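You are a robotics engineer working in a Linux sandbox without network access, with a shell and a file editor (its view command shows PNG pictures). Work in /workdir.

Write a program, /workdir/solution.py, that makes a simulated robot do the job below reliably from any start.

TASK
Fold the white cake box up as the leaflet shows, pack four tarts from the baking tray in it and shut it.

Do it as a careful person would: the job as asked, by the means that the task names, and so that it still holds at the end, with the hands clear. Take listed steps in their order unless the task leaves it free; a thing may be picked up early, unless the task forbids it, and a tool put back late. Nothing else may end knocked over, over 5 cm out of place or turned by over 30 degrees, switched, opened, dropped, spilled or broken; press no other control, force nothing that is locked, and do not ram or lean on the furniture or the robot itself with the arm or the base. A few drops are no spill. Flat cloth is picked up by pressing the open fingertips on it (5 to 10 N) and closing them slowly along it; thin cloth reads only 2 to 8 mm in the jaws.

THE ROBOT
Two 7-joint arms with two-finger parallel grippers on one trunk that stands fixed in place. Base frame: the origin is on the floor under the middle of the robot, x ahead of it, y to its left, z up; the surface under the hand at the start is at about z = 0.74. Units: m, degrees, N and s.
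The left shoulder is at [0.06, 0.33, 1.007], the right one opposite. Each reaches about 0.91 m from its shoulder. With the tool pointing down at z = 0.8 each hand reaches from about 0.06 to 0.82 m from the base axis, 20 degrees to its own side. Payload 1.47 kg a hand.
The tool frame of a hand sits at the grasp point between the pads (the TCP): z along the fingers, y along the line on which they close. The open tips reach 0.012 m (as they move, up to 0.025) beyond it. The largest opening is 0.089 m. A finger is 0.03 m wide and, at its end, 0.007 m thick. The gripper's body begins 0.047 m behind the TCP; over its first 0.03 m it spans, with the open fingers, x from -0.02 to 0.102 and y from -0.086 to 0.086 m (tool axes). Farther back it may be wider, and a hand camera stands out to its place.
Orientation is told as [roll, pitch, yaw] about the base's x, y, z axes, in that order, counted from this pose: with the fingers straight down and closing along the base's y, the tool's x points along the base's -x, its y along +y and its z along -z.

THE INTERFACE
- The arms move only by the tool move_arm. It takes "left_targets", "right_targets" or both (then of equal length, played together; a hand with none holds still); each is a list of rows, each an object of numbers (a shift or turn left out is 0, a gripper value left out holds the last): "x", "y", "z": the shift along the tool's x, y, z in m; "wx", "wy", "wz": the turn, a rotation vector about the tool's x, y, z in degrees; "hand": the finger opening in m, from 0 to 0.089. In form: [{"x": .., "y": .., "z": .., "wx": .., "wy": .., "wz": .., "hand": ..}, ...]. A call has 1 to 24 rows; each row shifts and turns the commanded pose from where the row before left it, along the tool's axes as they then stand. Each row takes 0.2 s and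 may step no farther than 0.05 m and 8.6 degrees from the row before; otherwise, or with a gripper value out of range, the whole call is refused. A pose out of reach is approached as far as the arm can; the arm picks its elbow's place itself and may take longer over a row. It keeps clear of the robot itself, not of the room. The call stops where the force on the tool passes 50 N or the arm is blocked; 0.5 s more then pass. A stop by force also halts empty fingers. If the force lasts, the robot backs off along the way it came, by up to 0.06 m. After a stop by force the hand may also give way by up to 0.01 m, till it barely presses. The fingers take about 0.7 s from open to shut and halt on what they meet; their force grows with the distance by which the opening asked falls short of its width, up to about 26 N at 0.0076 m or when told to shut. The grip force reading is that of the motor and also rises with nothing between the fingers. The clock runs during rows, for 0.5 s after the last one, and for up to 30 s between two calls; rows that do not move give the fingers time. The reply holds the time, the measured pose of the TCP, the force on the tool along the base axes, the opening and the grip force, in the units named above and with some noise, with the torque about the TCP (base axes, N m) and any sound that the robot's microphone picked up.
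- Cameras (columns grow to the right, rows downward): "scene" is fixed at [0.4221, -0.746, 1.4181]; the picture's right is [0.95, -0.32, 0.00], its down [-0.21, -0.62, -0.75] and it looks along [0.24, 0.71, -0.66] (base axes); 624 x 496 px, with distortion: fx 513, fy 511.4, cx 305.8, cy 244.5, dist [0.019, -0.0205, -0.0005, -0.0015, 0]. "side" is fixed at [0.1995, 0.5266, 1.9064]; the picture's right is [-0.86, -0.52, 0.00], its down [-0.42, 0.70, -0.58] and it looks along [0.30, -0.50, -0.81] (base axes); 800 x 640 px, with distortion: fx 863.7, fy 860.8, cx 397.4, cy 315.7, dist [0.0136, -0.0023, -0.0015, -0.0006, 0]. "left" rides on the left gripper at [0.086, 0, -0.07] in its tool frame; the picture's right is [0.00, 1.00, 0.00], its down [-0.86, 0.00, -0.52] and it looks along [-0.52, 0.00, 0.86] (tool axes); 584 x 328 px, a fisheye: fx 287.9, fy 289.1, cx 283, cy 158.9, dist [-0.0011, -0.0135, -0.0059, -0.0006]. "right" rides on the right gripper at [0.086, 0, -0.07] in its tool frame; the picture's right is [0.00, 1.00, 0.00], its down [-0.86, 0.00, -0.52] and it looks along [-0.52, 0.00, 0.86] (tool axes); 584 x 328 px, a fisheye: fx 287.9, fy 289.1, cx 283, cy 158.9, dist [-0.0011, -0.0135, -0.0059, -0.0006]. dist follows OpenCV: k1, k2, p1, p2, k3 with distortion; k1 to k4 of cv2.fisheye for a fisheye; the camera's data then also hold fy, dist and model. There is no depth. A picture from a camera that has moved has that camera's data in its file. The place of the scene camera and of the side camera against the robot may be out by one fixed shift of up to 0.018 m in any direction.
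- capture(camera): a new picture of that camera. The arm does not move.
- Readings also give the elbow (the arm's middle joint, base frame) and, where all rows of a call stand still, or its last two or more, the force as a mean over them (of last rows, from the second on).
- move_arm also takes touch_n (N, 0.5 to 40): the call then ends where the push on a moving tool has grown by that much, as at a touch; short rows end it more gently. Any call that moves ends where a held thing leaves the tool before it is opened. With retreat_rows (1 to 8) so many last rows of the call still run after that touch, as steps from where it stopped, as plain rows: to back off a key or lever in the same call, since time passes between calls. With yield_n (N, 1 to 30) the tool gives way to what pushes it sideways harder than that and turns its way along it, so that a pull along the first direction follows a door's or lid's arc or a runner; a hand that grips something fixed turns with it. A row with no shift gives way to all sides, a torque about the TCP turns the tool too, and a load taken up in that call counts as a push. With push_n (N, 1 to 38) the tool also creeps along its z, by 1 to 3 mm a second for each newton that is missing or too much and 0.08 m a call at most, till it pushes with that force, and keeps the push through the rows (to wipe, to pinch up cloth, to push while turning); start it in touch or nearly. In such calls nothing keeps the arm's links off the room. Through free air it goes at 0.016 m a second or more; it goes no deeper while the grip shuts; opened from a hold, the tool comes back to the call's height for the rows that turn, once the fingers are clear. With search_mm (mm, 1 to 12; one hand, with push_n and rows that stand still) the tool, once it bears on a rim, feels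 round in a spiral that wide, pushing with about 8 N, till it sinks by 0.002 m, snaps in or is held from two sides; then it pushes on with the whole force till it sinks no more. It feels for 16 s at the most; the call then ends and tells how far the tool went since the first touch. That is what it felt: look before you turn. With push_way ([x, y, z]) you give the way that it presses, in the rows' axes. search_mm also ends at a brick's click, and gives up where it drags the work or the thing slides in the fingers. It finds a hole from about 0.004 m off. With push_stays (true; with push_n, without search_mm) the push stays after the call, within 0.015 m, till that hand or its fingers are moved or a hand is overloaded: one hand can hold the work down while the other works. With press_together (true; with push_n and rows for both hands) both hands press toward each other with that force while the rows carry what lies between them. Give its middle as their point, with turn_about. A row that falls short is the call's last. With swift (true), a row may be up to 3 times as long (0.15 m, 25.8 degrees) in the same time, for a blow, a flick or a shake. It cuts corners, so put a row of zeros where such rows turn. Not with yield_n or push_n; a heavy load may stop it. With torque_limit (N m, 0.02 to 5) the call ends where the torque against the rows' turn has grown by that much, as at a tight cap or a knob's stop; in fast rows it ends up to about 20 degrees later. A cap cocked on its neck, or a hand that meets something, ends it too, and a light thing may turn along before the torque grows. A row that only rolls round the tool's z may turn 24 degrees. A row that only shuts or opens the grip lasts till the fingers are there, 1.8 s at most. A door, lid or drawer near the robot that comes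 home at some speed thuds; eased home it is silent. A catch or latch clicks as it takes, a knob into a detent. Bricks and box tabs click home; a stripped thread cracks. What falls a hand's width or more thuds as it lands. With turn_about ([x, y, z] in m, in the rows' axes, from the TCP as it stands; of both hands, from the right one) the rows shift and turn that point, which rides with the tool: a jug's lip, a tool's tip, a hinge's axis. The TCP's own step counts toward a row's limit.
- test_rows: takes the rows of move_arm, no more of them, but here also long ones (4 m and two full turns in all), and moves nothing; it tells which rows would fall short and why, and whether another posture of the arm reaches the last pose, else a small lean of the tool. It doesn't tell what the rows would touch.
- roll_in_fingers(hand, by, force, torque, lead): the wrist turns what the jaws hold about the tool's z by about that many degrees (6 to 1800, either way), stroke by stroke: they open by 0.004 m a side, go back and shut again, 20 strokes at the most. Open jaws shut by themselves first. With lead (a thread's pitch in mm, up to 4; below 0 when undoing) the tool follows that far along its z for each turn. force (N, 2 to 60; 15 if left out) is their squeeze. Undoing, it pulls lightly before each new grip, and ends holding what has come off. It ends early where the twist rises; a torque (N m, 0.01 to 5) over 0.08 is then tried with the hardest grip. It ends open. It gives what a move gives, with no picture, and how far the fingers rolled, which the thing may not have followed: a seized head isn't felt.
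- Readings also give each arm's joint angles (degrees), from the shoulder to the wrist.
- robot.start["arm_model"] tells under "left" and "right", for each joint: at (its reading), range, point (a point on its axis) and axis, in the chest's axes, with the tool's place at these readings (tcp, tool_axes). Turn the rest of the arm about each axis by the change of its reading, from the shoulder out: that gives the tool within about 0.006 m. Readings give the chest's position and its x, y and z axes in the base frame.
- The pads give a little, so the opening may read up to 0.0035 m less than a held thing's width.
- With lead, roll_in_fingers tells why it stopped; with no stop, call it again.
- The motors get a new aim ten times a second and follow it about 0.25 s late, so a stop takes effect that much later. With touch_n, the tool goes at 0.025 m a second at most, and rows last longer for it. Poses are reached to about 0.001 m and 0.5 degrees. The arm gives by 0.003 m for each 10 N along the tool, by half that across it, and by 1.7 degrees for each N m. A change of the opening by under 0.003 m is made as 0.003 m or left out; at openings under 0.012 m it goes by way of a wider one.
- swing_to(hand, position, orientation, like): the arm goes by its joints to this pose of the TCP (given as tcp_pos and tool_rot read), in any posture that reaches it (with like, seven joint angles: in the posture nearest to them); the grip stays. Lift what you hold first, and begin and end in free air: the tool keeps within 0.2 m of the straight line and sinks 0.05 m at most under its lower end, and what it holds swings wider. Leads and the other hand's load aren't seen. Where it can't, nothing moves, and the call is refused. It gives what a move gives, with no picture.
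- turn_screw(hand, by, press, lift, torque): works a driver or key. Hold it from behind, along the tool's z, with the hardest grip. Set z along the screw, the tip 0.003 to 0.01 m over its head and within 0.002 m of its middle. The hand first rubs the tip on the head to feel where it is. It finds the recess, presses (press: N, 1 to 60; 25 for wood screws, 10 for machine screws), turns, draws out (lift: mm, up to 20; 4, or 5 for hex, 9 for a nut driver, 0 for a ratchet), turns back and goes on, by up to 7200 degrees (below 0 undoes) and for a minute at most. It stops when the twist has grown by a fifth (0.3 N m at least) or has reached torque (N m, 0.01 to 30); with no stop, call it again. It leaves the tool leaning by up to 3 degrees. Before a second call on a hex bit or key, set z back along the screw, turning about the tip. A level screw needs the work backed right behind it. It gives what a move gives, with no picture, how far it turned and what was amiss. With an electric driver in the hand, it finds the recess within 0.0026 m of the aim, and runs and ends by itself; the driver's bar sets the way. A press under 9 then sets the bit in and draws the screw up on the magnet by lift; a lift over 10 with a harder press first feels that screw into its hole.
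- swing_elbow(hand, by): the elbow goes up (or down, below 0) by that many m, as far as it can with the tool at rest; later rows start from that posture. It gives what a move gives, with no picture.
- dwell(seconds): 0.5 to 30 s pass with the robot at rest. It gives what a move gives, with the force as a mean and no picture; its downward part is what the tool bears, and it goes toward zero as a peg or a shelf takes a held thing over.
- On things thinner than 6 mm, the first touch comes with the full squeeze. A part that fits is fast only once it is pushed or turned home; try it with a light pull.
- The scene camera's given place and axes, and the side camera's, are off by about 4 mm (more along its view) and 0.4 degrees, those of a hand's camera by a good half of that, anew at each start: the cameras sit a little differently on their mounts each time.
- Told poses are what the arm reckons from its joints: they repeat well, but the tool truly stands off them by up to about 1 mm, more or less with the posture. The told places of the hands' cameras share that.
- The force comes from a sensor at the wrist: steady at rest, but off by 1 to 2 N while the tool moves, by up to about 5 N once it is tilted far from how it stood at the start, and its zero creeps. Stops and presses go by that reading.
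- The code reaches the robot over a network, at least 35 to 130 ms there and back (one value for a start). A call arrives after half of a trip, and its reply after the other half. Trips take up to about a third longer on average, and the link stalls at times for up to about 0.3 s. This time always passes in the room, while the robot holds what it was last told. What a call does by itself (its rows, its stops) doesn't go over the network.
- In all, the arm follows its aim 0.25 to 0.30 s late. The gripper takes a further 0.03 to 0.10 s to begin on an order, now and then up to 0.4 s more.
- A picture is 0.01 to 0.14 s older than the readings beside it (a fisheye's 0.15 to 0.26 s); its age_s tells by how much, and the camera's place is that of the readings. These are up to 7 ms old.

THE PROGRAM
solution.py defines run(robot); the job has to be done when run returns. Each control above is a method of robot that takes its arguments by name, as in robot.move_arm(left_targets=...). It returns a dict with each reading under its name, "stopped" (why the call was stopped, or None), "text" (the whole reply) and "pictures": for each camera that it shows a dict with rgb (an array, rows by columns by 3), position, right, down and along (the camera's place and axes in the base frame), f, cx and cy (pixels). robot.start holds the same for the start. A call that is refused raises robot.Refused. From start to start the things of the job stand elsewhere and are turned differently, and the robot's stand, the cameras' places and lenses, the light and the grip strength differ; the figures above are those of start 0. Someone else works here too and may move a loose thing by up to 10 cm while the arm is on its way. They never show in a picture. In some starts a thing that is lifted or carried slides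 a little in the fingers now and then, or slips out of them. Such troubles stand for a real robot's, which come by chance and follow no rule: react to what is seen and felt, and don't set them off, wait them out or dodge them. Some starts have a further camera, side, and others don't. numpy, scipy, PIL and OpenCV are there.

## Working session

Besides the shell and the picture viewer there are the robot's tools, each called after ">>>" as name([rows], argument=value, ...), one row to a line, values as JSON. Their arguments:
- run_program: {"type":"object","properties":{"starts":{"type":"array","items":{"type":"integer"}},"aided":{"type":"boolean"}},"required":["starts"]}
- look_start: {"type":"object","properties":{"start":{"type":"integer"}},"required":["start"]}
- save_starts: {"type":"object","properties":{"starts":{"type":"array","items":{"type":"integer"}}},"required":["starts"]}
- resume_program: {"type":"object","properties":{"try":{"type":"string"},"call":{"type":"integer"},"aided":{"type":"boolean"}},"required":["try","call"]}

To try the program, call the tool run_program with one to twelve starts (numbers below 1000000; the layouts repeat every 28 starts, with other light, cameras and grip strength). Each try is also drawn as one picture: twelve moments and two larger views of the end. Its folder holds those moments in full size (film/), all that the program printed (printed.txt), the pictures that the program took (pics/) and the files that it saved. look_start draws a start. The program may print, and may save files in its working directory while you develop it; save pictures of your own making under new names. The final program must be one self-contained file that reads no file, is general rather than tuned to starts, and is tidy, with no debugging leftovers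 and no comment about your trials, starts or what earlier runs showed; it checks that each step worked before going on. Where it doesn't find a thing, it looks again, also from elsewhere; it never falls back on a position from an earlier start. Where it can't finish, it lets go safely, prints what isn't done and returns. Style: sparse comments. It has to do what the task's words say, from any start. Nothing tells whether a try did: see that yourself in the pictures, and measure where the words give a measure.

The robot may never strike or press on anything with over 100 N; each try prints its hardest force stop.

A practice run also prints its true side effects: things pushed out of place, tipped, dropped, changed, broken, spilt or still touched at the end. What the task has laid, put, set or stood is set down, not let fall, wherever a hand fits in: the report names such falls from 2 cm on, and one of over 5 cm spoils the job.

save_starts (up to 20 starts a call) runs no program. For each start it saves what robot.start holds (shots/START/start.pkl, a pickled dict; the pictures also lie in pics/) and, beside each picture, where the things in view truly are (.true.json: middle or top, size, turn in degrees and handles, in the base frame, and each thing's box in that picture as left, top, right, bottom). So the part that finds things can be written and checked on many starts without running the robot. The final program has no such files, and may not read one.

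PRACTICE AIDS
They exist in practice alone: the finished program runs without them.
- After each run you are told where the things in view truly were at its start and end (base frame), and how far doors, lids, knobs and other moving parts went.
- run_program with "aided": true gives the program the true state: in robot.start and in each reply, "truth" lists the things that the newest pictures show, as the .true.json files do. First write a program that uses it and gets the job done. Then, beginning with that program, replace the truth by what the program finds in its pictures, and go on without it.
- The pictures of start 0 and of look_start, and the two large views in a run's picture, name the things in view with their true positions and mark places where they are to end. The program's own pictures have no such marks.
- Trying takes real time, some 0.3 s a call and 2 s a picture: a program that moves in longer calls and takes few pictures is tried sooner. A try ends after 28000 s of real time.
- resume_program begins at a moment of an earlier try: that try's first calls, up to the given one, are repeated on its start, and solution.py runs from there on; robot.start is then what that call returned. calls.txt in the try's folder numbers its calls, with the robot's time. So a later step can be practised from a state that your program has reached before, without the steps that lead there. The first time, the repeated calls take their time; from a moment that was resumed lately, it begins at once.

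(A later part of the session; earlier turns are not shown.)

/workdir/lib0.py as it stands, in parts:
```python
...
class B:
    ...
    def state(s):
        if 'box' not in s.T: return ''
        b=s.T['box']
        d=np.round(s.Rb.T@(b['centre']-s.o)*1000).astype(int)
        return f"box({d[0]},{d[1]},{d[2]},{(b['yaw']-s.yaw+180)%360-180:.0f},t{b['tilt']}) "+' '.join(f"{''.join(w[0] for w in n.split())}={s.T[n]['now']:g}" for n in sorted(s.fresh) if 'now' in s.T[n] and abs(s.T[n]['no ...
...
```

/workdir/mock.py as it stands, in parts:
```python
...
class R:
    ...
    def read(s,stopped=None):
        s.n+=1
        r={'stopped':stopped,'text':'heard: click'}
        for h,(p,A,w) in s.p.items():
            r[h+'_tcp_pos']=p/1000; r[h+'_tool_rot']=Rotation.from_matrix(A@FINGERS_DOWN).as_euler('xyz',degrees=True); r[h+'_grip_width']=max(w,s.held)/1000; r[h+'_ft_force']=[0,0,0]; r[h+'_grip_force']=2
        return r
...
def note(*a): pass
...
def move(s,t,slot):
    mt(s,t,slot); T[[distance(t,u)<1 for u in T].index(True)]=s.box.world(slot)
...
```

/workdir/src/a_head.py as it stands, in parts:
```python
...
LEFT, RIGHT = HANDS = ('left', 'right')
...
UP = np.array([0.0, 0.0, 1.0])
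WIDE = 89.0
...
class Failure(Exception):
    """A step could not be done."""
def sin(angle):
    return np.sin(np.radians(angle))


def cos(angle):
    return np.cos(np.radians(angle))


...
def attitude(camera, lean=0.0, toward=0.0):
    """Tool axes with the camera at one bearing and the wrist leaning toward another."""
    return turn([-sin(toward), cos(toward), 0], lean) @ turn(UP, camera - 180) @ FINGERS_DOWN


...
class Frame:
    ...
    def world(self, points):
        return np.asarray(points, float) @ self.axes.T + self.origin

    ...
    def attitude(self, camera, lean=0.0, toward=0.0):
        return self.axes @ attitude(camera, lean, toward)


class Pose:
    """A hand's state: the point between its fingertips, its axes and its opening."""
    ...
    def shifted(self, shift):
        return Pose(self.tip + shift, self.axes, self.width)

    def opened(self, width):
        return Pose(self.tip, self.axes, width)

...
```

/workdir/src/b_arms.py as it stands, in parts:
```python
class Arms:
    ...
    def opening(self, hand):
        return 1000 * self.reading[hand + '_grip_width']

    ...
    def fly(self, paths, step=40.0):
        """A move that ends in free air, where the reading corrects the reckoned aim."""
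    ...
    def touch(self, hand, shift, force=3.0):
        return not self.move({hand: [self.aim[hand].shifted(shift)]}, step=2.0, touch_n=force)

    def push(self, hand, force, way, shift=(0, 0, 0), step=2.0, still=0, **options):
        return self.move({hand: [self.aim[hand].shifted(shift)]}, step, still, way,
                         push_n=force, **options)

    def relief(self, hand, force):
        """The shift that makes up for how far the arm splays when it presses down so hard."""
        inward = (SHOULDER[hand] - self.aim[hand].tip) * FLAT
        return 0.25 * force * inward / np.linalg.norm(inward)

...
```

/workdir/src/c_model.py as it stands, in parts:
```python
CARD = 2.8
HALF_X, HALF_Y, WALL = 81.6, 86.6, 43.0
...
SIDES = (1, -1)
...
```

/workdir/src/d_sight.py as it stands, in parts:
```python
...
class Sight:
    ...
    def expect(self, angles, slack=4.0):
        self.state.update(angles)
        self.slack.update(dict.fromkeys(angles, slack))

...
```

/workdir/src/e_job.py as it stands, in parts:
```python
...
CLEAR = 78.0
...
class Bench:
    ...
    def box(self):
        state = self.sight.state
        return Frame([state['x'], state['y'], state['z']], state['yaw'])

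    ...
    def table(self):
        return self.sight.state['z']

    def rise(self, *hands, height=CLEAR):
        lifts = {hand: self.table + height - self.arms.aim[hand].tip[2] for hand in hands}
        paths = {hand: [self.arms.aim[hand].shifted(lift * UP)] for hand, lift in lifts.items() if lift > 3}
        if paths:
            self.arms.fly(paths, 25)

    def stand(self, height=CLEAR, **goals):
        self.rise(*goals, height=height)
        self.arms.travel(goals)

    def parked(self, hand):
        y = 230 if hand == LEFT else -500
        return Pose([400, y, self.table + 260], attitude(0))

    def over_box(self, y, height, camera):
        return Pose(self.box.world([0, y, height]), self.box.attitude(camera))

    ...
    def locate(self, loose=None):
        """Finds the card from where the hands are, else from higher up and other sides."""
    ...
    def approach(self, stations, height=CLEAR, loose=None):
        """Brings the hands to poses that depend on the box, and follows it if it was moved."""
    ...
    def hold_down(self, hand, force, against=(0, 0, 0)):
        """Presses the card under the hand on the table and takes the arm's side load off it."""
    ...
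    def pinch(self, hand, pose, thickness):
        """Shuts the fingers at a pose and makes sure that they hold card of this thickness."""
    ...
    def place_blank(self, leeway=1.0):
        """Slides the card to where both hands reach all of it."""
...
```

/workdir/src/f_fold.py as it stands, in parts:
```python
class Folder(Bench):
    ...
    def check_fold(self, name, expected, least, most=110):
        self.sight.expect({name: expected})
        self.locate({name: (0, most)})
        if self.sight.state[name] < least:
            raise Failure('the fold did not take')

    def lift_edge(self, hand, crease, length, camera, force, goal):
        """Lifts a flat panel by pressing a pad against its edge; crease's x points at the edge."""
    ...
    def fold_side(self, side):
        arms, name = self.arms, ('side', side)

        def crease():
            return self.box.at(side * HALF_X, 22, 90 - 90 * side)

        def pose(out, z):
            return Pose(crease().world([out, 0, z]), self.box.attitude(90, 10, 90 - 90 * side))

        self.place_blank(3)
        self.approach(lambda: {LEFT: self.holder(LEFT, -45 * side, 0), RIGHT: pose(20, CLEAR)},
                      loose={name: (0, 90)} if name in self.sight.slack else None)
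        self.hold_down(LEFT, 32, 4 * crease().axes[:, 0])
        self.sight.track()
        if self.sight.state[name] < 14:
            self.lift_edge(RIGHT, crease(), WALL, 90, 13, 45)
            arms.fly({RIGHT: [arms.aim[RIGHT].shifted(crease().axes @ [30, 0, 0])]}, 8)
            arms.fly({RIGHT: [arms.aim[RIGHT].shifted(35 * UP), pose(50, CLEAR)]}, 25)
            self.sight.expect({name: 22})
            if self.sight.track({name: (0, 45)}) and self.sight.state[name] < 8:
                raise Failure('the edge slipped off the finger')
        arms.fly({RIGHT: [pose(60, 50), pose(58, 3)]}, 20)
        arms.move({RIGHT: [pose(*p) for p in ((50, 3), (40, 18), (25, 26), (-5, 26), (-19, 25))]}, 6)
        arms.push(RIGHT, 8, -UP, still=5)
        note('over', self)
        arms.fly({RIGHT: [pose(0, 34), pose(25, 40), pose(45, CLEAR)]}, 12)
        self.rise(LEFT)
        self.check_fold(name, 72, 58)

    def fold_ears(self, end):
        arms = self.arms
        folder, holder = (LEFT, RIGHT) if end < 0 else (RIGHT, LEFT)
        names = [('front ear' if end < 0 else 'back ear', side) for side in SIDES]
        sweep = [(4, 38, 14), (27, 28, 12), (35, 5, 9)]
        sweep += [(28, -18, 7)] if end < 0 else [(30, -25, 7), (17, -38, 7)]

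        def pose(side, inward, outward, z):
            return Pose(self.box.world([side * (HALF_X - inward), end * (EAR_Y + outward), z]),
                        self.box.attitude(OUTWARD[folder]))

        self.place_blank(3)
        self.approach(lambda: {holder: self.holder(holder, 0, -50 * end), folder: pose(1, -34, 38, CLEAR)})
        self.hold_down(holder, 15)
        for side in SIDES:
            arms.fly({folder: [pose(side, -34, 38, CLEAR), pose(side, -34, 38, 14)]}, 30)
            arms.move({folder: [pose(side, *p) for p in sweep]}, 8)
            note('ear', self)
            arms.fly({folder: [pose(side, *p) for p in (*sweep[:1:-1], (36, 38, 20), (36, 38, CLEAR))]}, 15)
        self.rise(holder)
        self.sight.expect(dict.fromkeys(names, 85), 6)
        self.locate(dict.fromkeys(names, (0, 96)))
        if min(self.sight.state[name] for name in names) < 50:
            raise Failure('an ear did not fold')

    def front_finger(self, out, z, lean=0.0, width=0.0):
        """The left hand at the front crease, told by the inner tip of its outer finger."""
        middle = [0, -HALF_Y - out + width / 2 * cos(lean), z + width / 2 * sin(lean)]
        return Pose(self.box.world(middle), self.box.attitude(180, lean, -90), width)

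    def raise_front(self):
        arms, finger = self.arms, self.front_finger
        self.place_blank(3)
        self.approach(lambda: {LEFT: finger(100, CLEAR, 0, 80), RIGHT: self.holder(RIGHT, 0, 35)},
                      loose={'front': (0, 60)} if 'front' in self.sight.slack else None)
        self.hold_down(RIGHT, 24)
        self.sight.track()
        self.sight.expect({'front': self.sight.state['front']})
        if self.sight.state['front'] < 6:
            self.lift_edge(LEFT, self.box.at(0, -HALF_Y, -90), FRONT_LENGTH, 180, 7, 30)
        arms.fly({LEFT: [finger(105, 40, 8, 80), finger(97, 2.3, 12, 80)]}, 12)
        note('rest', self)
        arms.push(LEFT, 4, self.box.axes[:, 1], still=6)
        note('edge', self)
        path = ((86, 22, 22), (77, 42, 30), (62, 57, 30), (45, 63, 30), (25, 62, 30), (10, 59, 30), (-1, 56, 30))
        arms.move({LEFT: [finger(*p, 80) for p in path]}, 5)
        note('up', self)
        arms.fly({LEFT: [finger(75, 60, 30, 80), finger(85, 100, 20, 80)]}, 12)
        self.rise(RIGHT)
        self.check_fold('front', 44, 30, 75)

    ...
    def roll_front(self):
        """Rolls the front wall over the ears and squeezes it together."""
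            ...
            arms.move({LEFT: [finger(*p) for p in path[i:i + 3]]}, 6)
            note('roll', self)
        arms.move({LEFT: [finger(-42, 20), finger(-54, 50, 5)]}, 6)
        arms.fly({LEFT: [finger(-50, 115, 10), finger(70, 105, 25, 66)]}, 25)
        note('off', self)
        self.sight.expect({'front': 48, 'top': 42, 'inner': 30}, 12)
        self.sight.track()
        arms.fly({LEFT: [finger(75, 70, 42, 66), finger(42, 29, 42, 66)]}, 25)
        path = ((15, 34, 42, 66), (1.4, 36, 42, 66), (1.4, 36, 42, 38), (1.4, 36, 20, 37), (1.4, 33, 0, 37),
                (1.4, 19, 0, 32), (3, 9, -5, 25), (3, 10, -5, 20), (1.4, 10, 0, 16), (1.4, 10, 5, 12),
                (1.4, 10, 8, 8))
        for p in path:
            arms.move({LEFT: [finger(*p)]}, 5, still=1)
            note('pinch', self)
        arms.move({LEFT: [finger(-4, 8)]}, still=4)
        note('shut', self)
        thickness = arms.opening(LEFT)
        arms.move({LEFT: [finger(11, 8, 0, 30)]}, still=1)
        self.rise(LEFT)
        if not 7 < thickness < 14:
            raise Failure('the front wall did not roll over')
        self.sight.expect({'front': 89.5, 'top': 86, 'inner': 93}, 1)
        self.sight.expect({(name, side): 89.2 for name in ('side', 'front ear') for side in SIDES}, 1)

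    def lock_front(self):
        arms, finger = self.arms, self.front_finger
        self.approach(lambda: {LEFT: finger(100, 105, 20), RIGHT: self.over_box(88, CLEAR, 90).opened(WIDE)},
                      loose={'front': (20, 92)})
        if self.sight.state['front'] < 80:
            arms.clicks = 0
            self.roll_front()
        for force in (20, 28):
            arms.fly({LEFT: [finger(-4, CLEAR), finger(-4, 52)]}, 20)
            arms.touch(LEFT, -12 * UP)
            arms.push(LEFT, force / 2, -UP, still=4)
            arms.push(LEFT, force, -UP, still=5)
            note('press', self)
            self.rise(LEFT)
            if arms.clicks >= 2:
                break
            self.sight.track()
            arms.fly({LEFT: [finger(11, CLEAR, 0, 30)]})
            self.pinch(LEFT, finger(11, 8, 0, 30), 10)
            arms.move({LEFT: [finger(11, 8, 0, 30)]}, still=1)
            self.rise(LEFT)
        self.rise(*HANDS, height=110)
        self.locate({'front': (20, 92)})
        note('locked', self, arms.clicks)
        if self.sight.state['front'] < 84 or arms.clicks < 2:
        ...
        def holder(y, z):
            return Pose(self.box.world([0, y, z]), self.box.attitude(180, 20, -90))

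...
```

```bash
cd /workdir && sed -n '/up the front wall/,$p' runs/038_start16/log.txt;  sed -n '/up the front wall/,/Trouble/p' runs/038_start0/log.txt | head -20; sed -n '/up the front wall/,/Trouble/p' runs/038_start9/log.txt | head -18
```

```text
== 132 213s fold up the front wall
135   fit q0.96 (486,-173,179) err(-0.8,-0.6,-0.6,0.1) rs~68/69 rfe~74/74 rbe~92/89 lbe~93/87
138 hold L(-1,-147,78)F(0,0,0)w79.5 R(-0,35,7)F(-0,-1,24) box(-1,-1,0) lbe=87 
140   fit q0.76 (486,-172,179) err(-0.8,-0.3,-0.6,0.2) lfe~70/74 lbe~94/87
142 table L(1,-144,3)F(0,0,0)w79.5 box(-1,-0,0) 
143 edge L(-1,-136,2)F(1,-7,3)w81.6 box(-1,-0,0) 
144 lift L(-1,-135,17)F(0,-6,0)w81.3 box(-1,-0,0) fw=5 iw=4 wt=5 
145 lift L(-1,-126,41)F(0,-6,1)w80.7 box(-1,-0,0) fw=15 iw=10 wt=12 
146 lift L(-1,-118,53)F(1,-6,2)w81.3 box(-1,-0,0) fw=22 iw=12 wt=14 
147 rest L(1,-141,11)F(-0,0,0)w79.5 box(-1,-0,0) fw=4 iw=-1 wt=-1 
148 edge L(1,-136,10)F(0,-4,1)w80.7 box(-1,-0,0) 
150 up L(1,-49,79)F(0,-1,2)w80.1 box(-1,-0,0) fw=91 iw=3 lfe=92 rfe=92 wt=4 
155   fit q0.97 (486,-174,179) err(-0.1,-0.7,-0.6,0.1) fw~44/43 lfe~68/74 lbe~97/87
== 155 250s roll the front wall over and lock it
158   fit q0.94 (486,-173,179) err(-0.0,-0.3,-0.6,0.2) lbe~99/87
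161 pin L(1,-186,105)F(-0,1,0) R(-1,87,38)F(0,-0,5)w90.3 box(-0,-0,0) fw=37 lfe=75 ls=82 rs=85 wt=1 
163   fit q0.94 (486,-173,179) err(-0.1,-0.3,-0.6,0.3) fw~38/37 rs~85/85 ls~82/82 lfe~67/75 lbe~100/87
165 roll L(0,-121,79)F(0,-0,0) R(-1,87,30)F(1,-0,8)w91.2 box(-0,-0,0) fw=69 lfe=88 ls=90 rfe=89 rs=92 
166 roll L(-1,-60,65)F(0,-1,4) box(-1,-0,0) fw=91 iw=13 wt=47 
167 roll L(-0,-51,23)F(-1,3,5) box(-1,-0,0) iw=33 wt=99 
169 off L(-0,-126,119)F(-0,1,0)w66.3 box(-1,-0,0) fw=50 iw=14 ls=92 wt=52 
171   fit q0.84 (485,-173,179) err(-1.9,-0.4,-0.6,0.1) fw~50/50 wt~41/52 iw~28/14 rs~94/92 ls~90/92 lfe~67/88 lbe~99/88
173 pinch L(0,-77,56)F(-1,0,1)w66.3 box(-2,-0,0) fw=66 
174 pinch L(-0,-64,58)F(-1,-1,2)w66.9 box(-2,-0,0) fw=87 
175 pinch L(-0,-74,49)F(-0,1,1)w38.4 box(-2,1,0) lbe=90 rbe=92 wt=54 
176 pinch L(-0,-71,42)F(1,-0,2)w36.3 box(-2,1,0) iw=17 wt=74 
177 pinch L(-0,-69,34)F(0,-1,3)w36.3 box(-2,1,0) fw=89 iw=25 wt=89 
   ! 178 stopped in row 4 (left hand): the held thing left the tool
179 pinch L(-1,-71,22)F(-1,1,5)w31.5 box(-2,1,0) iw=33 wt=99 
   ! 180 stopped in row 4 (left hand): the held thing left the tool
181 pinch L(-1,-76,14)F(2,-2,10)w25.5 box(-2,1,0) iw=56 
182 pinch L(-1,-76,14)F(-1,3,6)w24.9 box(-2,1,0) iw=58 wt=97 
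183 pinch box(-2,1,0) iw=68 wt=92 
184 pinch L(-2,-79,15)F(-1,3,5)w16.8 box(-2,1,0) iw=87 wt=80 
185 pinch box(-1,-0,0) iw=90 lbe=88 rbe=90 wt=78 
186 shut L(-1,-81,15)F(3,-2,11)w15.9 box(-1,-0,0) 
Trouble with "roll the front wall over and lock it": the front wall did not roll over.
188 trouble L(-1,-82,78)F(0,0,0)w30.3 R(-2,87,27)F(2,1,9)w91.2 box(-2,-10,0) fw=52 iw=50 lbe=74 rbe=76 wt=57 
== 192 307s roll the front wall over and lock it
195   fit q0.98 (486,-163,179) err(-1.1,-0.9,-0.6,0.3) wt~56/54 iw~43/48 rs~76/76 rfe~72/78 rbe~88/75 ls~76/75 lbe~98/73
198   fit q0.98 (486,-163,179) err(-1.2,-1.3,-0.6,0.2) rfe~72/78 rbe~85/75 lbe~99/73
201 pin L(-0,-187,105)F(-0,1,0) R(-2,88,39)F(-0,0,5)w90.0 box(-2,-1,0) fw=49 iw=48 ls=86 rfe=82 rs=84 wt=54 
203   fit q0.87 (487,-162,179) err(-0.6,-0.4,-0.6,0.1) rs~84/84 rfe~72/82 rbe~86/75 ls~87/86 lbe~100/74
205 roll L(-1,-122,79)F(-0,0,0) R(-1,88,31)F(-0,-0,9)w91.5 box(-1,-0,0) ls=92 rfe=88 rs=92 
206 roll L(-0,-60,63)F(0,-0,1) box(-1,-0,0) 
207 roll L(-0,-55,18)F(0,0,0) box(-1,-0,0) 
209 off L(-0,-126,120)F(-0,1,1)w66.0 box(-1,-0,0) 
211   fit q0.86 (486,-163,179) err(-1.6,-0.6,-0.6,-0.1) wt~60/54 iw~42/48 rs~94/92 rbe~85/75 ls~91/92 lfe~67/88 lbe~99/74
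213 pinch L(-1,-77,56)F(-0,-0,1)w66.3 box(-2,-1,-0) fw=66 
214 pinch L(-1,-65,58)F(-1,-1,2)w66.3 box(-1,-1,-0) fw=86 
215 pinch L(0,-75,48)F(-0,0,1)w38.1 box(-1,3,-0) fw=80 lbe=79 rbe=79 
216 pinch L(-1,-71,42)F(-1,-1,1)w38.1 box(-1,4,-0) wt=57 
217 pinch L(-0,-70,33)F(1,-1,2)w38.1 box(-1,4,-0) iw=57 wt=68 
218 pinch L(-0,-71,20)F(0,1,3)w32.1 box(-1,4,-0) fw=86 iw=72 wt=72 
219 pinch L(-0,-76,9)F(0,2,3)w25.5 box(-1,4,-0) fw=88 iw=87 wt=77 
220 pinch box(-1,2,-0) lbe=77 
   ! 221 stopped in row 2 (left hand): the held thing left the tool
222 pinch L(-0,-80,10)F(0,1,1)w16.5 box(-1,-1,-0) iw=95 lbe=74 rbe=75 wt=75 
223 pinch L(-0,-82,11)F(-0,1,0)w14.4 box(-1,-3,-0) iw=101 lbe=70 rbe=72 wt=72 
224 pinch L(0,-84,9)F(1,-1,1)w13.2 box(-1,-4,-0) iw=104 lbe=67 rbe=69 wt=70 
225 shut box(-1,-1,-0) fw=90 iw=110 lbe=70 rbe=72 
231 press L(-0,-81,47)F(7,-6,20) box(-2,-1,-0) iw=106 wt=72 
235   fit q0.76 (485,-163,179) err(-3.1,-0.8,-0.6,-0.1) fw~89/90 wt~86/72 iw~93/106 rfe~89/90 rbe~84/72 lfe~89/90 lbe~98/70
238 grip L(-0,-83,9)F(1,-2,2)w9.6 R(-3,88,29)F(-0,1,9)w91.5 box(-3,-1,-0) iw=108 
244 press L(-1,-81,47)F(11,-9,28) box(-3,0,-1) iw=106 lbe=72 
248   fit q0.91 (486,-164,179) err(-2.0,-0.6,-0.6,-0.5) wt~86/72 iw~93/106 rbe~84/73 lbe~98/72
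251 grip L(0,-83,9)F(1,-4,4)w9.3 box(-2,-1,-1) iw=108 
257   fit q0.97 (485,-163,178) err(-1.7,-0.5,-0.6,-0.4) wt~86/76 iw~93/103 rbe~71/72 lbe~95/72
257 locked L(-0,-82,110)F(0,0,0)w30.3 R(-3,87,111)F(0,0,0)w88.8 box(-2,-1,-0) iw=103 rs=88 wt=76  0
Trouble with "roll the front wall over and lock it": the tabs did not click home.
257 trouble box(-2,-1,-0) 
== 155 248s fold up the front wall
158   fit q0.98 (489,-173,179) err(-0.9,0.2,-0.3,-0.2) rfe~74/75 rbe~63/89 lfe~65/74
161 hold L(-1,-146,78)F(-0,0,0)w80.0 R(-1,35,7)F(-0,-3,25) box(-1,0,-0) lbe=91 
163   fit q0.88 (489,-173,179) err(-1.4,0.2,-0.3,0.1) rbe~63/89 lfe~65/74
165 table L(0,-144,3)F(-0,-0,1)w80.0 box(-1,0,0) 
166 edge L(-0,-136,2)F(1,-7,4)w81.6 box(-1,0,0) 
167 lift L(-0,-134,16)F(1,-6,1)w81.2 box(-1,0,0) fw=5 iw=4 wt=4 
168 lift L(-0,-125,40)F(-0,-5,1)w81.2 box(-1,1,0) fw=15 iw=10 wt=12 
169 lift L(-0,-110,51)F(-0,0,1)w80.0 box(-1,1,0) fw=0 iw=-0 wt=-0 
170 rest L(0,-146,11)F(-0,0,1)w80.0 box(-1,1,0) 
171 edge L(-0,-132,12)F(0,-0,3)w80.4 box(-1,1,0) 
173 up L(-0,-51,75)F(-0,0,1)w80.0 box(-1,1,0) 
178   fit q0.97 (489,-174,179) err(-0.2,-0.4,-0.3,-0.2) rbe~64/89 lfe~69/74 lbe~91/91
Trouble with "fold up the front wall": the fold did not take.
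== 182 293s fold up the front wall
185   fit q0.98 (489,-174,179) err(-0.4,-0.4,-0.3,-0.1) rbe~64/89
188 hold L(0,-146,78)F(-0,0,1)w80.0 R(-1,34,7)F(1,-2,24) box(-0,-0,-0) 
190   fit q0.86 (488,-174,179) err(-0.7,0.1,-0.3,-0.0) rbe~64/89
192 table L(1,-144,3)F(-0,0,1)w80.0 box(-1,0,-0) 
193 edge L(-0,-136,2)F(2,-7,4)w81.6 box(-2,0,-0) 
== 133 218s fold up the front wall
136   fit q0.88 (484,-167,178) err(-1.1,-0.6,0.6,0.7) rfe~74/75 rbe~64/88
139 hold L(-1,-147,78)F(-0,-0,0)w80.1 R(-1,36,9)F(0,-3,23) box(-1,-1,1) lbe=88 
141   fit q0.68 (484,-167,178) err(-0.6,-0.7,0.6,0.6) rbe~64/88
143 table L(0,-144,3)F(-0,-0,1)w80.1 box(-1,-1,1) 
144 edge L(-1,-137,2)F(0,-6,2)w81.6 box(-1,-1,1) 
145 lift L(-0,-135,17)F(-0,-5,0)w81.1 box(-1,0,1) fw=6 iw=4 wt=4 
146 lift L(2,-122,42)F(-0,-0,0)w80.1 box(-1,0,1) fw=0 iw=-0 wt=-0 
147 rest L(-1,-145,11)F(-0,-0,1)w80.1 box(-1,0,1) 
148 edge L(-2,-135,12)F(-1,-2,2)w80.3 box(-1,0,1) 
150 up L(1,-51,74)F(-0,-1,0)w80.1 box(-1,0,1) 
155   fit q0.91 (484,-168,179) err(-0.5,-0.1,0.6,0.5) rbe~65/88 lfe~71/73
Trouble with "fold up the front wall": the fold did not take.
== 159 259s fold up the front wall
162   fit q0.89 (483,-168,178) err(-0.9,0.0,0.6,0.6) rbe~64/88 lbe~93/88
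165 hold L(0,-146,78)F(-0,-0,0)w78.8 R(-1,35,9)F(1,-3,25) box(-1,0,1) 
167   fit q0.67 (483,-168,178) err(-0.7,-0.0,0.6,0.6) rbe~64/88
169 table L(1,-143,4)F(-0,-0,0)w78.8 box(-1,-0,1) 
```

```bash
cd /workdir && grep -n "def " old_job.py | head -60; ls runs | tr '\n' ' '; grep -l click runs/*/log.txt runs/*/printed.txt
```

```text
11:    def __init__(self, robot):
15:    def rise(self, *hands, height=CLEAR):
22:    def stand(self, left, right):
31:    def holder(self, hand, x, y, z=CLEAR):
34:    def hold_down(self, hand, force, against=(0, 0, 0)):
50:    def lift_edge(self, hand, crease, length, camera, force, goal):
78:    def fold_side(self, side):
102:    def fold_ears(self, end):
107:        def pose(side, inward, outward, z=14):
121:    def fold_front(self):
132:        def outer(u, z, lean):
136:        def pose(inner, z, width=0, lean=0):
151:    def square_sides(self):
154:        def pose(x, z, roll):
164:    def roll_front(self):
171:        def pose(inner, z, width=0, lean=0):
183:    def pinch_front(self):
188:        def outer(u, z, width, lean=0):
204:    def grip_front(self, hand):
213:    def fold_back(self):
229:    def on_lid(self, x, along, slope):
232:    def fold_wing(self, side, slope):
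249:    def fold_flap(self, slope):
265:    def turn_box(self, goal):
284:    def lid_point(self, x, along, depth, back, lid):
291:    def tuck_wings(self, slope):
295:        def pose(side, x, back, lid, above=0, ahead=0):
300:        def paths(*stations):
003_start3 004_start3 005_start3 006_start3 007_start3 008_start3 009_start3 010_start3 011_start3 012_start3 013_start3 014_start3 015_start3 016_start3 017_start3 018_start3 019_start3 020_start3 021_start3 022_start3 023_start3 024_start3 025_start3 026_start3 027_start3 028_start3 029_start3 030_start3 031_start3 032_start3 033_start3 034_start3 035_start21 036_start21 037_start0 037_start21 038_start0 038_start16 038_start3 038_start9 runs/023_start3/log.txt
runs/038_start16/log.txt
```

```bash
cd /workdir && sed -n '50,77p;121,203p' old_job.py; sed -n 1,60p runs/023_start3/log.txt | cut -c1-230
```

```text
    def lift_edge(self, hand, crease, length, camera, force, goal):
        """Lifts a flat panel by pressing a pad against its edge; crease's x points at the edge."""
        arms, width = self.arms, 80.0
        axes = crease.attitude(camera - crease.yaw + self.box.yaw, 3.3)
        above = Pose(crease.world([length + 6 - width / 2, 0, 9]), axes, width)
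        arms.fly({hand: [above.shifted(UP * (arms.aim[hand].tip[2] - above.tip[2])), above]}, 25)
        arms.touch(hand, -15 * UP)
        note('table', self)
        low = arms.aim[hand].tip[2]
        arms.push(hand, force, -crease.axes[:, 0], -0.7 * UP, still=7)
        note('edge', self)
        angle = 0.0
        for _ in range(10):
            sweep = 10 if angle < 5 else min(16, goal + 3 - angle)
            middle = angle + sweep / 2
            along = crease.axes @ [-sin(middle), 0, cos(middle)]
            inward = crease.axes @ [-cos(middle), 0, -sin(middle)]
            if not arms.push(hand, force, inward, along * np.radians(sweep) * length, length / 22, carrying=True):
                note('cut', self)
                arms.push(hand, force, inward, still=5)
            note('lift', self)
            if -arms.force(hand) @ inward < 0.3 * force:
                break
            angle = np.degrees(np.arcsin(np.clip((arms.aim[hand].tip[2] - low) / length, 0, 1)))
            if angle > goal:
                break
        return angle > 0.65 * goal

    def fold_front(self):
        arms = self.arms
        crease = self.box.at(0, -HALF_Y, -90)
        self.stand(Pose(crease.world([60, 0, CLEAR]), self.box.attitude(180), 80),
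                   self.holder(RIGHT, 0, 45))
        self.hold_down(RIGHT, 24)
        self.locate()
        crease = self.box.at(0, -HALF_Y, -90)
        if not self.lift_edge(LEFT, crease, FRONT_LENGTH, 180, 7, 30):
            raise Failure('front')

        def outer(u, z, lean):
            middle = crease.world([u - 40 * cos(lean), 0, z + 40 * sin(lean)])
            return Pose(middle, self.box.attitude(180, lean, -90), 80)

        def pose(inner, z, width=0, lean=0):
            return Pose(crease.world([inner + width / 2, 0, z]), self.box.attitude(180, lean, -90), width)

        arms.fly({LEFT: [outer(105, 40, 8), outer(97, 2.3, 12)]}, 12)
        note('rest', self)
        arms.push(LEFT, 4, -crease.axes[:, 0], still=6)
        note('edge', self)
        for p in ((86, 22, 22), (77, 42, 30), (62, 57, 30), (45, 63, 30), (25, 62, 30), (10, 59, 30), (-1, 56, 30)):
            arms.move({LEFT: [outer(*p)]}, 5)
            note('up', self)
        arms.fly({LEFT: [outer(75, 60, 30), outer(85, 90, 20)]}, 12)
        note('off', self)
        self.rise(RIGHT)
        note('free', self)

    def square_sides(self):
        arms = self.arms

        def pose(x, z, roll):
            return Pose(self.box.world([x, 95, z]), self.box.attitude(90, roll, 0), WIDE)

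        arms.fly({RIGHT: [pose(8, CLEAR, 9), pose(8, 62, 9)]})
        for p in ((8, 48, 9), (-5, 47, 9), (-5, 41, 0), (0, 41, 0)):
            arms.move({RIGHT: [pose(*p)]}, 4)
            note('square', self)
        arms.push(RIGHT, 8, -UP, still=4, push_stays=True)
        note('pin', self)

    def roll_front(self):
        arms = self.arms
        self.locate()
        self.square_sides()
        self.locate()
        crease = self.box.at(0, -HALF_Y, -90)

        def pose(inner, z, width=0, lean=0):
            return Pose(crease.world([inner + width / 2, 0, z]), self.box.attitude(180, lean, -90), width)

        arms.fly({LEFT: [pose(100, 80, 0, 20), pose(96, 48, 0, 20)]}, 25)
        for p in ((84,49,0,20),(62, 64,0,20), (35, 79,0,15), (8, 85,0,5), (-12, 78), (-26, 63), (-40, 46), (-40, 30), (-31,18),(-22,13,0,-10),(-15,12,0,-15)):
            arms.move({LEFT: [pose(*p)]}, 6)
            note('roll', self)
        SPY.capture(camera='left')
        arms.move({LEFT: [pose(-40,20),pose(-60,50),pose(-60,110)]}, 6)
        note('off', self)
        SPY.capture(camera='left')

    def pinch_front(self):
        arms = self.arms
        self.locate()
        crease = self.box.at(0, -HALF_Y, -90)

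        def outer(u, z, width, lean=0):
            middle = crease.world([u - width / 2 * cos(lean), 0, z + width / 2 * sin(lean)])
            return Pose(middle, self.box.attitude(180, lean, -90), width)

        arms.fly({LEFT: [outer(70, 100, 66, 25), outer(75, 70, 66, 42), outer(42, 29, 66, 42)]}, 25)
        for p in ((15,34,66,42),(1.4,36,66,42),(1.4,36,38,42),(1.4,36,37,20),(1.4,33,37),(1.4,19,31),(1.4,12,21),(1.4,11,15),(1.4,11,12),(1.4,11,8)):
            arms.move({LEFT: [outer(*p)]}, 5, still=1)
            note('pinch', self, arms.reading['left_grip_force'])
        arms.move({LEFT: [outer(10,11,28)]}, 5, still=1)
        note('open', self)
        self.rise(LEFT)
        self.rise(RIGHT)
        note('done', self)
        SPY.capture(camera='left')
        note('done', self)

4 up L(0.2,-83.2,7.9)F(0.0,0.4,0.0)w30.4 R(1.6,103.5,104.8)F(-0.5,0.0,-0.3)w88.8 box(0,0,1,0,0) fw=89 iw=106 lbe=57 lfe=90 ls=92 rbe=53 rfe=90 rs=88 wt=70
5 pinch box(1,2,2,0,0) iw=109 ls=88 27.7
6 open box(1,2,2,0,0) iw=106 wt=72
   ! 10 heard: click, click
10 press L(-0.5,-81.0,46.6)F(2.1,-1.0,8.7) box(0,3,1,0,0) iw=98 wt=81
11 press L(-0.7,-80.1,46.4)F(4.5,-2.4,14.9) box(0,3,1,0,0) 
12 press L(-0.8,-79.8,46.0)F(7.1,-4.8,21.1) box(0,3,1,0,0) iw=94 wt=85
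13 off L(-0.2,-82.3,97.0)F(0.2,0.4,0.0) box(0,3,2,0,0) 
15 done box(0,3,2,0,0) 
```

```bash
cd /workdir && for r in 020 021 022; do echo "## $r"; cut -c1-150 runs/${r}_start3/log.txt | tail -32; done; grep -n "def run" -A42 runs/023_start3/solution.py | tail -42
```

```text
## 020
4 pinch L(0.1,-77.6,56.0)F(-0.4,-1.3,0.2)w66.4 R(-1.7,107.3,27.6)F(-0.6,1.6,7.7)w90.4 box(0,0,4,0,2) fw=64 iw=23 lbe=55 lfe=89 rbe=49 rfe=89 rs=91 wt=
5 pinch L(0.0,-64.5,57.9)F(-0.5,-2.5,0.6)w66.4 box(0,0,3,0,1) fw=88 1.5
6 pinch L(0.0,-75.1,48.4)F(0.6,-2.0,0.6)w38.0 box(0,2,3,0,1) fw=85 1.1
7 pinch L(0.2,-71.5,42.3)F(1.2,-1.0,0.9)w37.6 box(0,2,2,0,0) fw=87 iw=26 lbe=57 wt=67 0.7
8 pinch L(-0.2,-70.2,34.7)F(0.7,-0.7,2.8)w37.6 box(0,2,1,0,0) fw=88 iw=37 wt=77 0.4
   ! 9 stopped in row 4 (left hand): the held thing left the tool; the commanded pose is now the measured one
9 pinch L(-0.7,-72.3,21.1)F(0.0,1.1,3.1)w30.8 box(0,2,1,0,0) fw=90 iw=39 ls=92 wt=97 0.2
10 pinch L(-1.7,-76.3,16.6)F(0.8,-0.8,7.6)w22.4 box(0,2,1,0,0) iw=55 3.4
11 pinch box(0,2,1,0,0) fw=89 iw=60 22.0
12 pinch L(-1.7,-77.9,16.5)F(-0.2,1.6,7.5)w20.0 box(0,2,1,0,0) iw=63 wt=95 26.7
13 pinch L(-1.4,-78.7,16.6)F(-0.9,4.8,6.2)w20.0 box(0,1,1,0,0) iw=65 26.3
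14 open L(-0.6,-80.9,13.1)F(-1.2,2.6,2.5)w28.3 box(0,1,1,0,0) iw=61
16 done L(-0.5,-82.2,74.8)F(0.4,0.3,0.2)w27.9 R(-0.3,106.4,69.5)F(-0.5,0.0,0.0)w88.8 box(2,-8,2,0,0) fw=51 iw=33 lbe=54 lfe=73 ls=72 rbe=53 rfe=75 wt=
17 done box(2,-8,2,0,0) 
## 021
4 pinch L(-1.4,-73.0,20.5)F(0.3,-2.1,5.1)w32.4 R(-2.2,104.5,27.7)F(-0.3,1.1,7.5)w90.4 box(0,0,1,0,0) fw=91 iw=38 lbe=57 ls=92 rbe=49 rs=92 wt=97 1.6
5 pinch L(-2.3,-77.8,12.2)F(0.9,-4.2,9.6)w26.4 box(0,0,1,0,0) iw=55 wt=99 4.9
6 pinch L(-2.3,-79.1,12.2)F(-1.2,-1.9,7.1)w23.7 box(0,0,1,0,0) iw=72 wt=88 12.2
7 pinch L(-2.4,-80.8,12.3)F(-0.7,-2.0,6.2)w17.2 box(0,0,1,0,0) fw=89 iw=89 wt=78 3.4
8 pinch L(-2.3,-82.4,12.5)F(-0.4,-2.3,6.3)w13.7 box(0,0,1,0,0) iw=101 wt=72 5.9
9 pinch L(-2.1,-82.8,12.5)F(-3.0,2.6,4.8)w12.7 box(0,0,1,0,0) iw=105 wt=70 16.1
10 pinch L(-1.4,-84.2,12.1)F(-0.7,-1.8,6.0)w11.2 box(0,0,1,0,0) iw=107 11.9
12 open L(1.1,-82.7,9.3)F(0.4,0.5,-0.1)w27.9 box(0,0,3,0,1) lfe=90 rfe=90
13 done box(0,0,3,0,1) 
## 022
   ! 5 stopped in row 3 (right hand): the held thing left the tool; the commanded pose is now the measured one
6 up L(0.1,-82.0,59.6)F(0.3,0.3,0.1) R(-1.3,105.1,26.8)F(1.9,1.2,7.6)w88.4 box(0,0,3,0,1) fw=90 iw=107 lbe=57 lfe=90 rbe=39 rfe=90 rs=91 wt=70
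8 press L(-0.0,-82.9,47.5)F(2.9,-2.7,8.2) box(-0,-1,1,0,0) rs=88
9 press L(-0.1,-82.6,47.1)F(5.2,-4.9,13.7) box(0,0,1,0,0) 
10 press L(-0.3,-82.4,47.1)F(7.6,-7.4,20.1) box(0,0,1,0,0) 
11 press L(-2.1,-80.9,47.1)F(8.1,-8.0,27.9) box(-2,1,1,0,0) iw=105 lbe=58
12 off L(-0.2,-82.3,91.6)F(0.2,0.2,-0.2) box(-2,1,3,0,1) ls=92
13 off R(-0.6,104.6,105.4)F(-0.4,-0.3,-0.3)w88.8 box(-2,1,1,0,0) rbe=53
15 done box(-2,1,1,0,0) 
444:def run(robot):
445-    self=begin(robot,744); arms=self.arms
446-    SPY.capture(camera='left')
447-    crease = self.box.at(0, -HALF_Y, -90)
448-    P=lambda u,z,w: Pose(crease.world([u,0,z]),self.box.attitude(180),w)
449-    arms.fly({LEFT:[P(-4,60,30),P(-4,8,30)]},20)
450-    note('up', self)
451-    arms.move({LEFT:[P(-4,8,14),P(-4,8,0)]},still=5)
452-    note('pinch', self, arms.reading['left_grip_force'])
453-    arms.move({LEFT:[P(-4,8,30)]},still=1)
454-    note('open', self)
455-    self.rise(LEFT)
456-    arms.fly({LEFT:[P(-4,60,0)]})
457-    arms.touch(LEFT,-20*UP)
458-    for f in (8,14,20):
459-        arms.push(LEFT,f,-UP,still=4)
460-        note('press', self)
461-    self.rise(LEFT,height=110)
462-    note('off', self)
463-    arms.rest(5)
464-    SPY.capture(camera='left')
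465-    note('done', self)
466-    SPY.capture(camera='right')
```

```bash
cd /workdir && python3 - <<'E'
p='src/f_fold.py'; s=open(p).read()
# lift_edge only for the sides now
a=s.index('    def lift_edge'); b=s.index('    def fold_side')
s=s[:a]+'''    def lift_edge(self, crease):
        """Lifts a flat side by pressing a pad against its edge; crease's x points at the edge."""
        arms, width, force = self.arms, 80.0, 13
        axes = crease.attitude(90 - crease.yaw + self.box.yaw, 3.3)
        above = Pose(crease.world([WALL + 6 - width / 2, 0, 9]), axes, width)
        arms.fly({RIGHT: [above.shifted(UP * (arms.aim[RIGHT].tip[2] - above.tip[2])), above]}, 25)
        arms.touch(RIGHT, -15 * UP)
        note('table', self)
        low = arms.aim[RIGHT].tip[2]
        arms.push(RIGHT, force, -crease.axes[:, 0], -0.7 * UP, still=7)
        note('edge', self)
        angle = 0.0
        for _ in range(10):
            sweep = 10 if angle < 5 else min(16, 48 - angle)
            middle = angle + sweep / 2
            along = crease.axes @ [-sin(middle), 0, cos(middle)] * np.radians(sweep) * WALL
            inward = crease.axes @ [-cos(middle), 0, -sin(middle)]
            if not arms.push(RIGHT, force, inward, along, carrying=True):
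                arms.push(RIGHT, force, inward, still=5)
            angle = np.degrees(np.arcsin(np.clip((arms.aim[RIGHT].tip[2] - low) / WALL, 0, 1)))
            if -arms.force(RIGHT) @ inward < 0.3 * force or angle > 45:
                break
        note('lift', self)

'''+s[b:]
s=s.replace("self.lift_edge(RIGHT, crease(), WALL, 90, 13, 45)","self.lift_edge(crease())")
s=s.replace('''        self.sight.expect(dict.fromkeys(names, 85), 6)
        self.locate(dict.fromkeys(names, (0, 96)))
        if min(self.sight.state[name] for name in names) < 50:
            raise Failure('an ear did not fold')
''','''        folded = dict.fromkeys(names, 82 + 7 * end)
        self.sight.expect(folded)
        self.locate(dict.fromkeys(names, (0, 96)))
        if min(self.sight.state[name] for name in names) < 35:
            raise Failure('an ear did not fold')
        self.sight.expect(folded, 0.5)
''')
a=s.index('    def raise_front'); b=s.index('    def square_sides')
s=s[:a]+'''    def crease_front(self):
        """Tips the blank onto its front wall, which then stands clear of the table."""
        arms = self.arms

        def grip(z):
            return Pose(self.box.world([HALF_X + z * sin(10), -45, z]), self.box.attitude(90, 10, 0), 36)

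        self.place_blank(3)
        self.stand(left=self.parked(LEFT))
        self.approach(lambda: {RIGHT: grip(110)})
        held = self.pinch(RIGHT, grip(16), CARD)
        arc = held.arc(self.box.world([0, -HALF_Y, 0]), self.box.axes[:, 0], 42)
        tipped = arms.move({RIGHT: arc}, carrying=True)
        note('tipped', self)
        if not (tipped and arms.move({RIGHT: arc[::-1] + [held]}, carrying=True)):
            raise Failure('the blank slipped out of the fingers')
        arms.move({RIGHT: [grip(16)]})
        arms.fly({RIGHT: [grip(CLEAR)]}, 25)
        self.stand(left=self.front_finger(110, CLEAR, 0, 80), right=self.holder(RIGHT, 0, 35))
        self.check_fold('front', 12, 4, 45)

    def raise_front(self):
        arms, finger = self.arms, self.front_finger
        if self.sight.state['front'] < 4:
            self.crease_front()
        self.place_blank(3)
        self.approach(lambda: {LEFT: finger(110, CLEAR, 0, 80), RIGHT: self.holder(RIGHT, 0, 35)})
        self.hold_down(RIGHT, 20)
        arms.fly({LEFT: [finger(110, 50, 12, 80), finger(101, 3, 26, 80)]}, 12)
        note('rest', self)
        path = ((88, 3, 30), (84, 22, 30), (77, 42, 30), (62, 57, 30), (45, 63, 30), (25, 62, 30), (10, 59, 30),
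                (-1, 56, 30))
        for i in (0, 2):
            arms.move({LEFT: [finger(*p, 80) for p in path[i:i + 2 + 2 * i]]}, 5)
            note('up', self)
        arms.fly({LEFT: [finger(75, 60, 30, 80), finger(85, 100, 20, 80)]}, 12)
        self.rise(RIGHT)
        self.check_fold('front', 44, 30, 75)

'''+s[b:]
a=s.index('        path = ((15, 34, 42, 66)'); b=s.index('    def fold_back')
s=s[:a]+'''        path = ((15, 34, 42, 66), (1.4, 36, 42, 66), (1.4, 36, 42, 38), (1.4, 36, 20, 37), (1.4, 33, 0, 37),
                (1.4, 19, 0, 32))
        for p in path:
            arms.move({LEFT: [finger(*p)]}, 5, still=1)
            note('pinch', self)
        # Sides that lean inward would catch under the wall's top and keep the tabs out of their slots.
        self.rise(RIGHT)
        note('freed', self)
        for p in ((3, 9, -5, 25), (3, 11, -5, 20)):
            arms.move({LEFT: [finger(*p)]}, 5, still=1)
            note('pinch', self)
        for _ in range(3):
            for p in ((1.4, 12, 0, 16), (1.4, 13, 5, 12), (1.4, 13, 8, 8)):
                arms.move({LEFT: [finger(*p)]}, 5, still=1)
                note('pinch', self)
            arms.move({LEFT: [finger(-4, 13)]}, still=4)
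            note('shut', self)
            thickness = arms.opening(LEFT)
            if thickness < 12:
                break
            arms.move({LEFT: [finger(3, 13, 0, thickness + 6), finger(3, 9, -5, thickness + 6)]}, 5, still=1)
            note('again', self)
        arms.move({LEFT: [finger(11, 13, 0, 30)]}, still=1)
        self.rise(LEFT)
        if not 7 < thickness < 14:
            raise Failure('the front wall did not roll over')
        self.sight.expect({'front': 89.5, 'top': 86, 'inner': 93}, 1)
        self.sight.expect({(name, side): 89 for name in ('side', 'front ear') for side in SIDES}, 1)

    def lock_front(self):
        arms, finger = self.arms, self.front_finger
        self.approach(lambda: {LEFT: finger(100, 105, 20), RIGHT: self.over_box(88, CLEAR, 90).opened(WIDE)},
                      loose={'front': (20, 92)})
        if self.sight.state['front'] < 80:
            arms.clicks = 0
            self.roll_front()
        for force in (16, 24, 32):
            self.stand(left=finger(-4, CLEAR))
            self.check_fold('front', 89, 80, 92)
            arms.fly({LEFT: [finger(-4, CLEAR), finger(-4, 52)]}, 20)
            arms.touch(LEFT, -12 * UP)
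            arms.push(LEFT, force, -UP, arms.relief(LEFT, force), 1, still=4)
            note('press', self)
            self.rise(LEFT)
            if arms.clicks >= 2:
                break
            arms.fly({LEFT: [finger(11, CLEAR, 0, 30)]})
            self.check_fold('front', 89, 80, 92)
            self.pinch(LEFT, finger(11, 8, 0, 30), 10)
            arms.move({LEFT: [finger(11, 8, 0, 30)]}, still=1)
        self.rise(*HANDS, height=110)
        self.check_fold('front', 89, 84, 92)
        note('locked', self, arms.clicks)
        if arms.clicks < 2:
            raise Failure('the tabs did not click home')
        self.sight.expect({'front': 89.5}, 0.5)

'''+s[b:]
open(p,'w').write(s)
E
./mk trouble=2; python3 mock.py 170 | sed -n 7,10p
```

```text
fold in the back ears  gap (49, 'fold_ears') wrist [624, 554] low 2 t 167 78
fold up the front wallTrouble with "fold up the front wall": the fingers missed the card.
```

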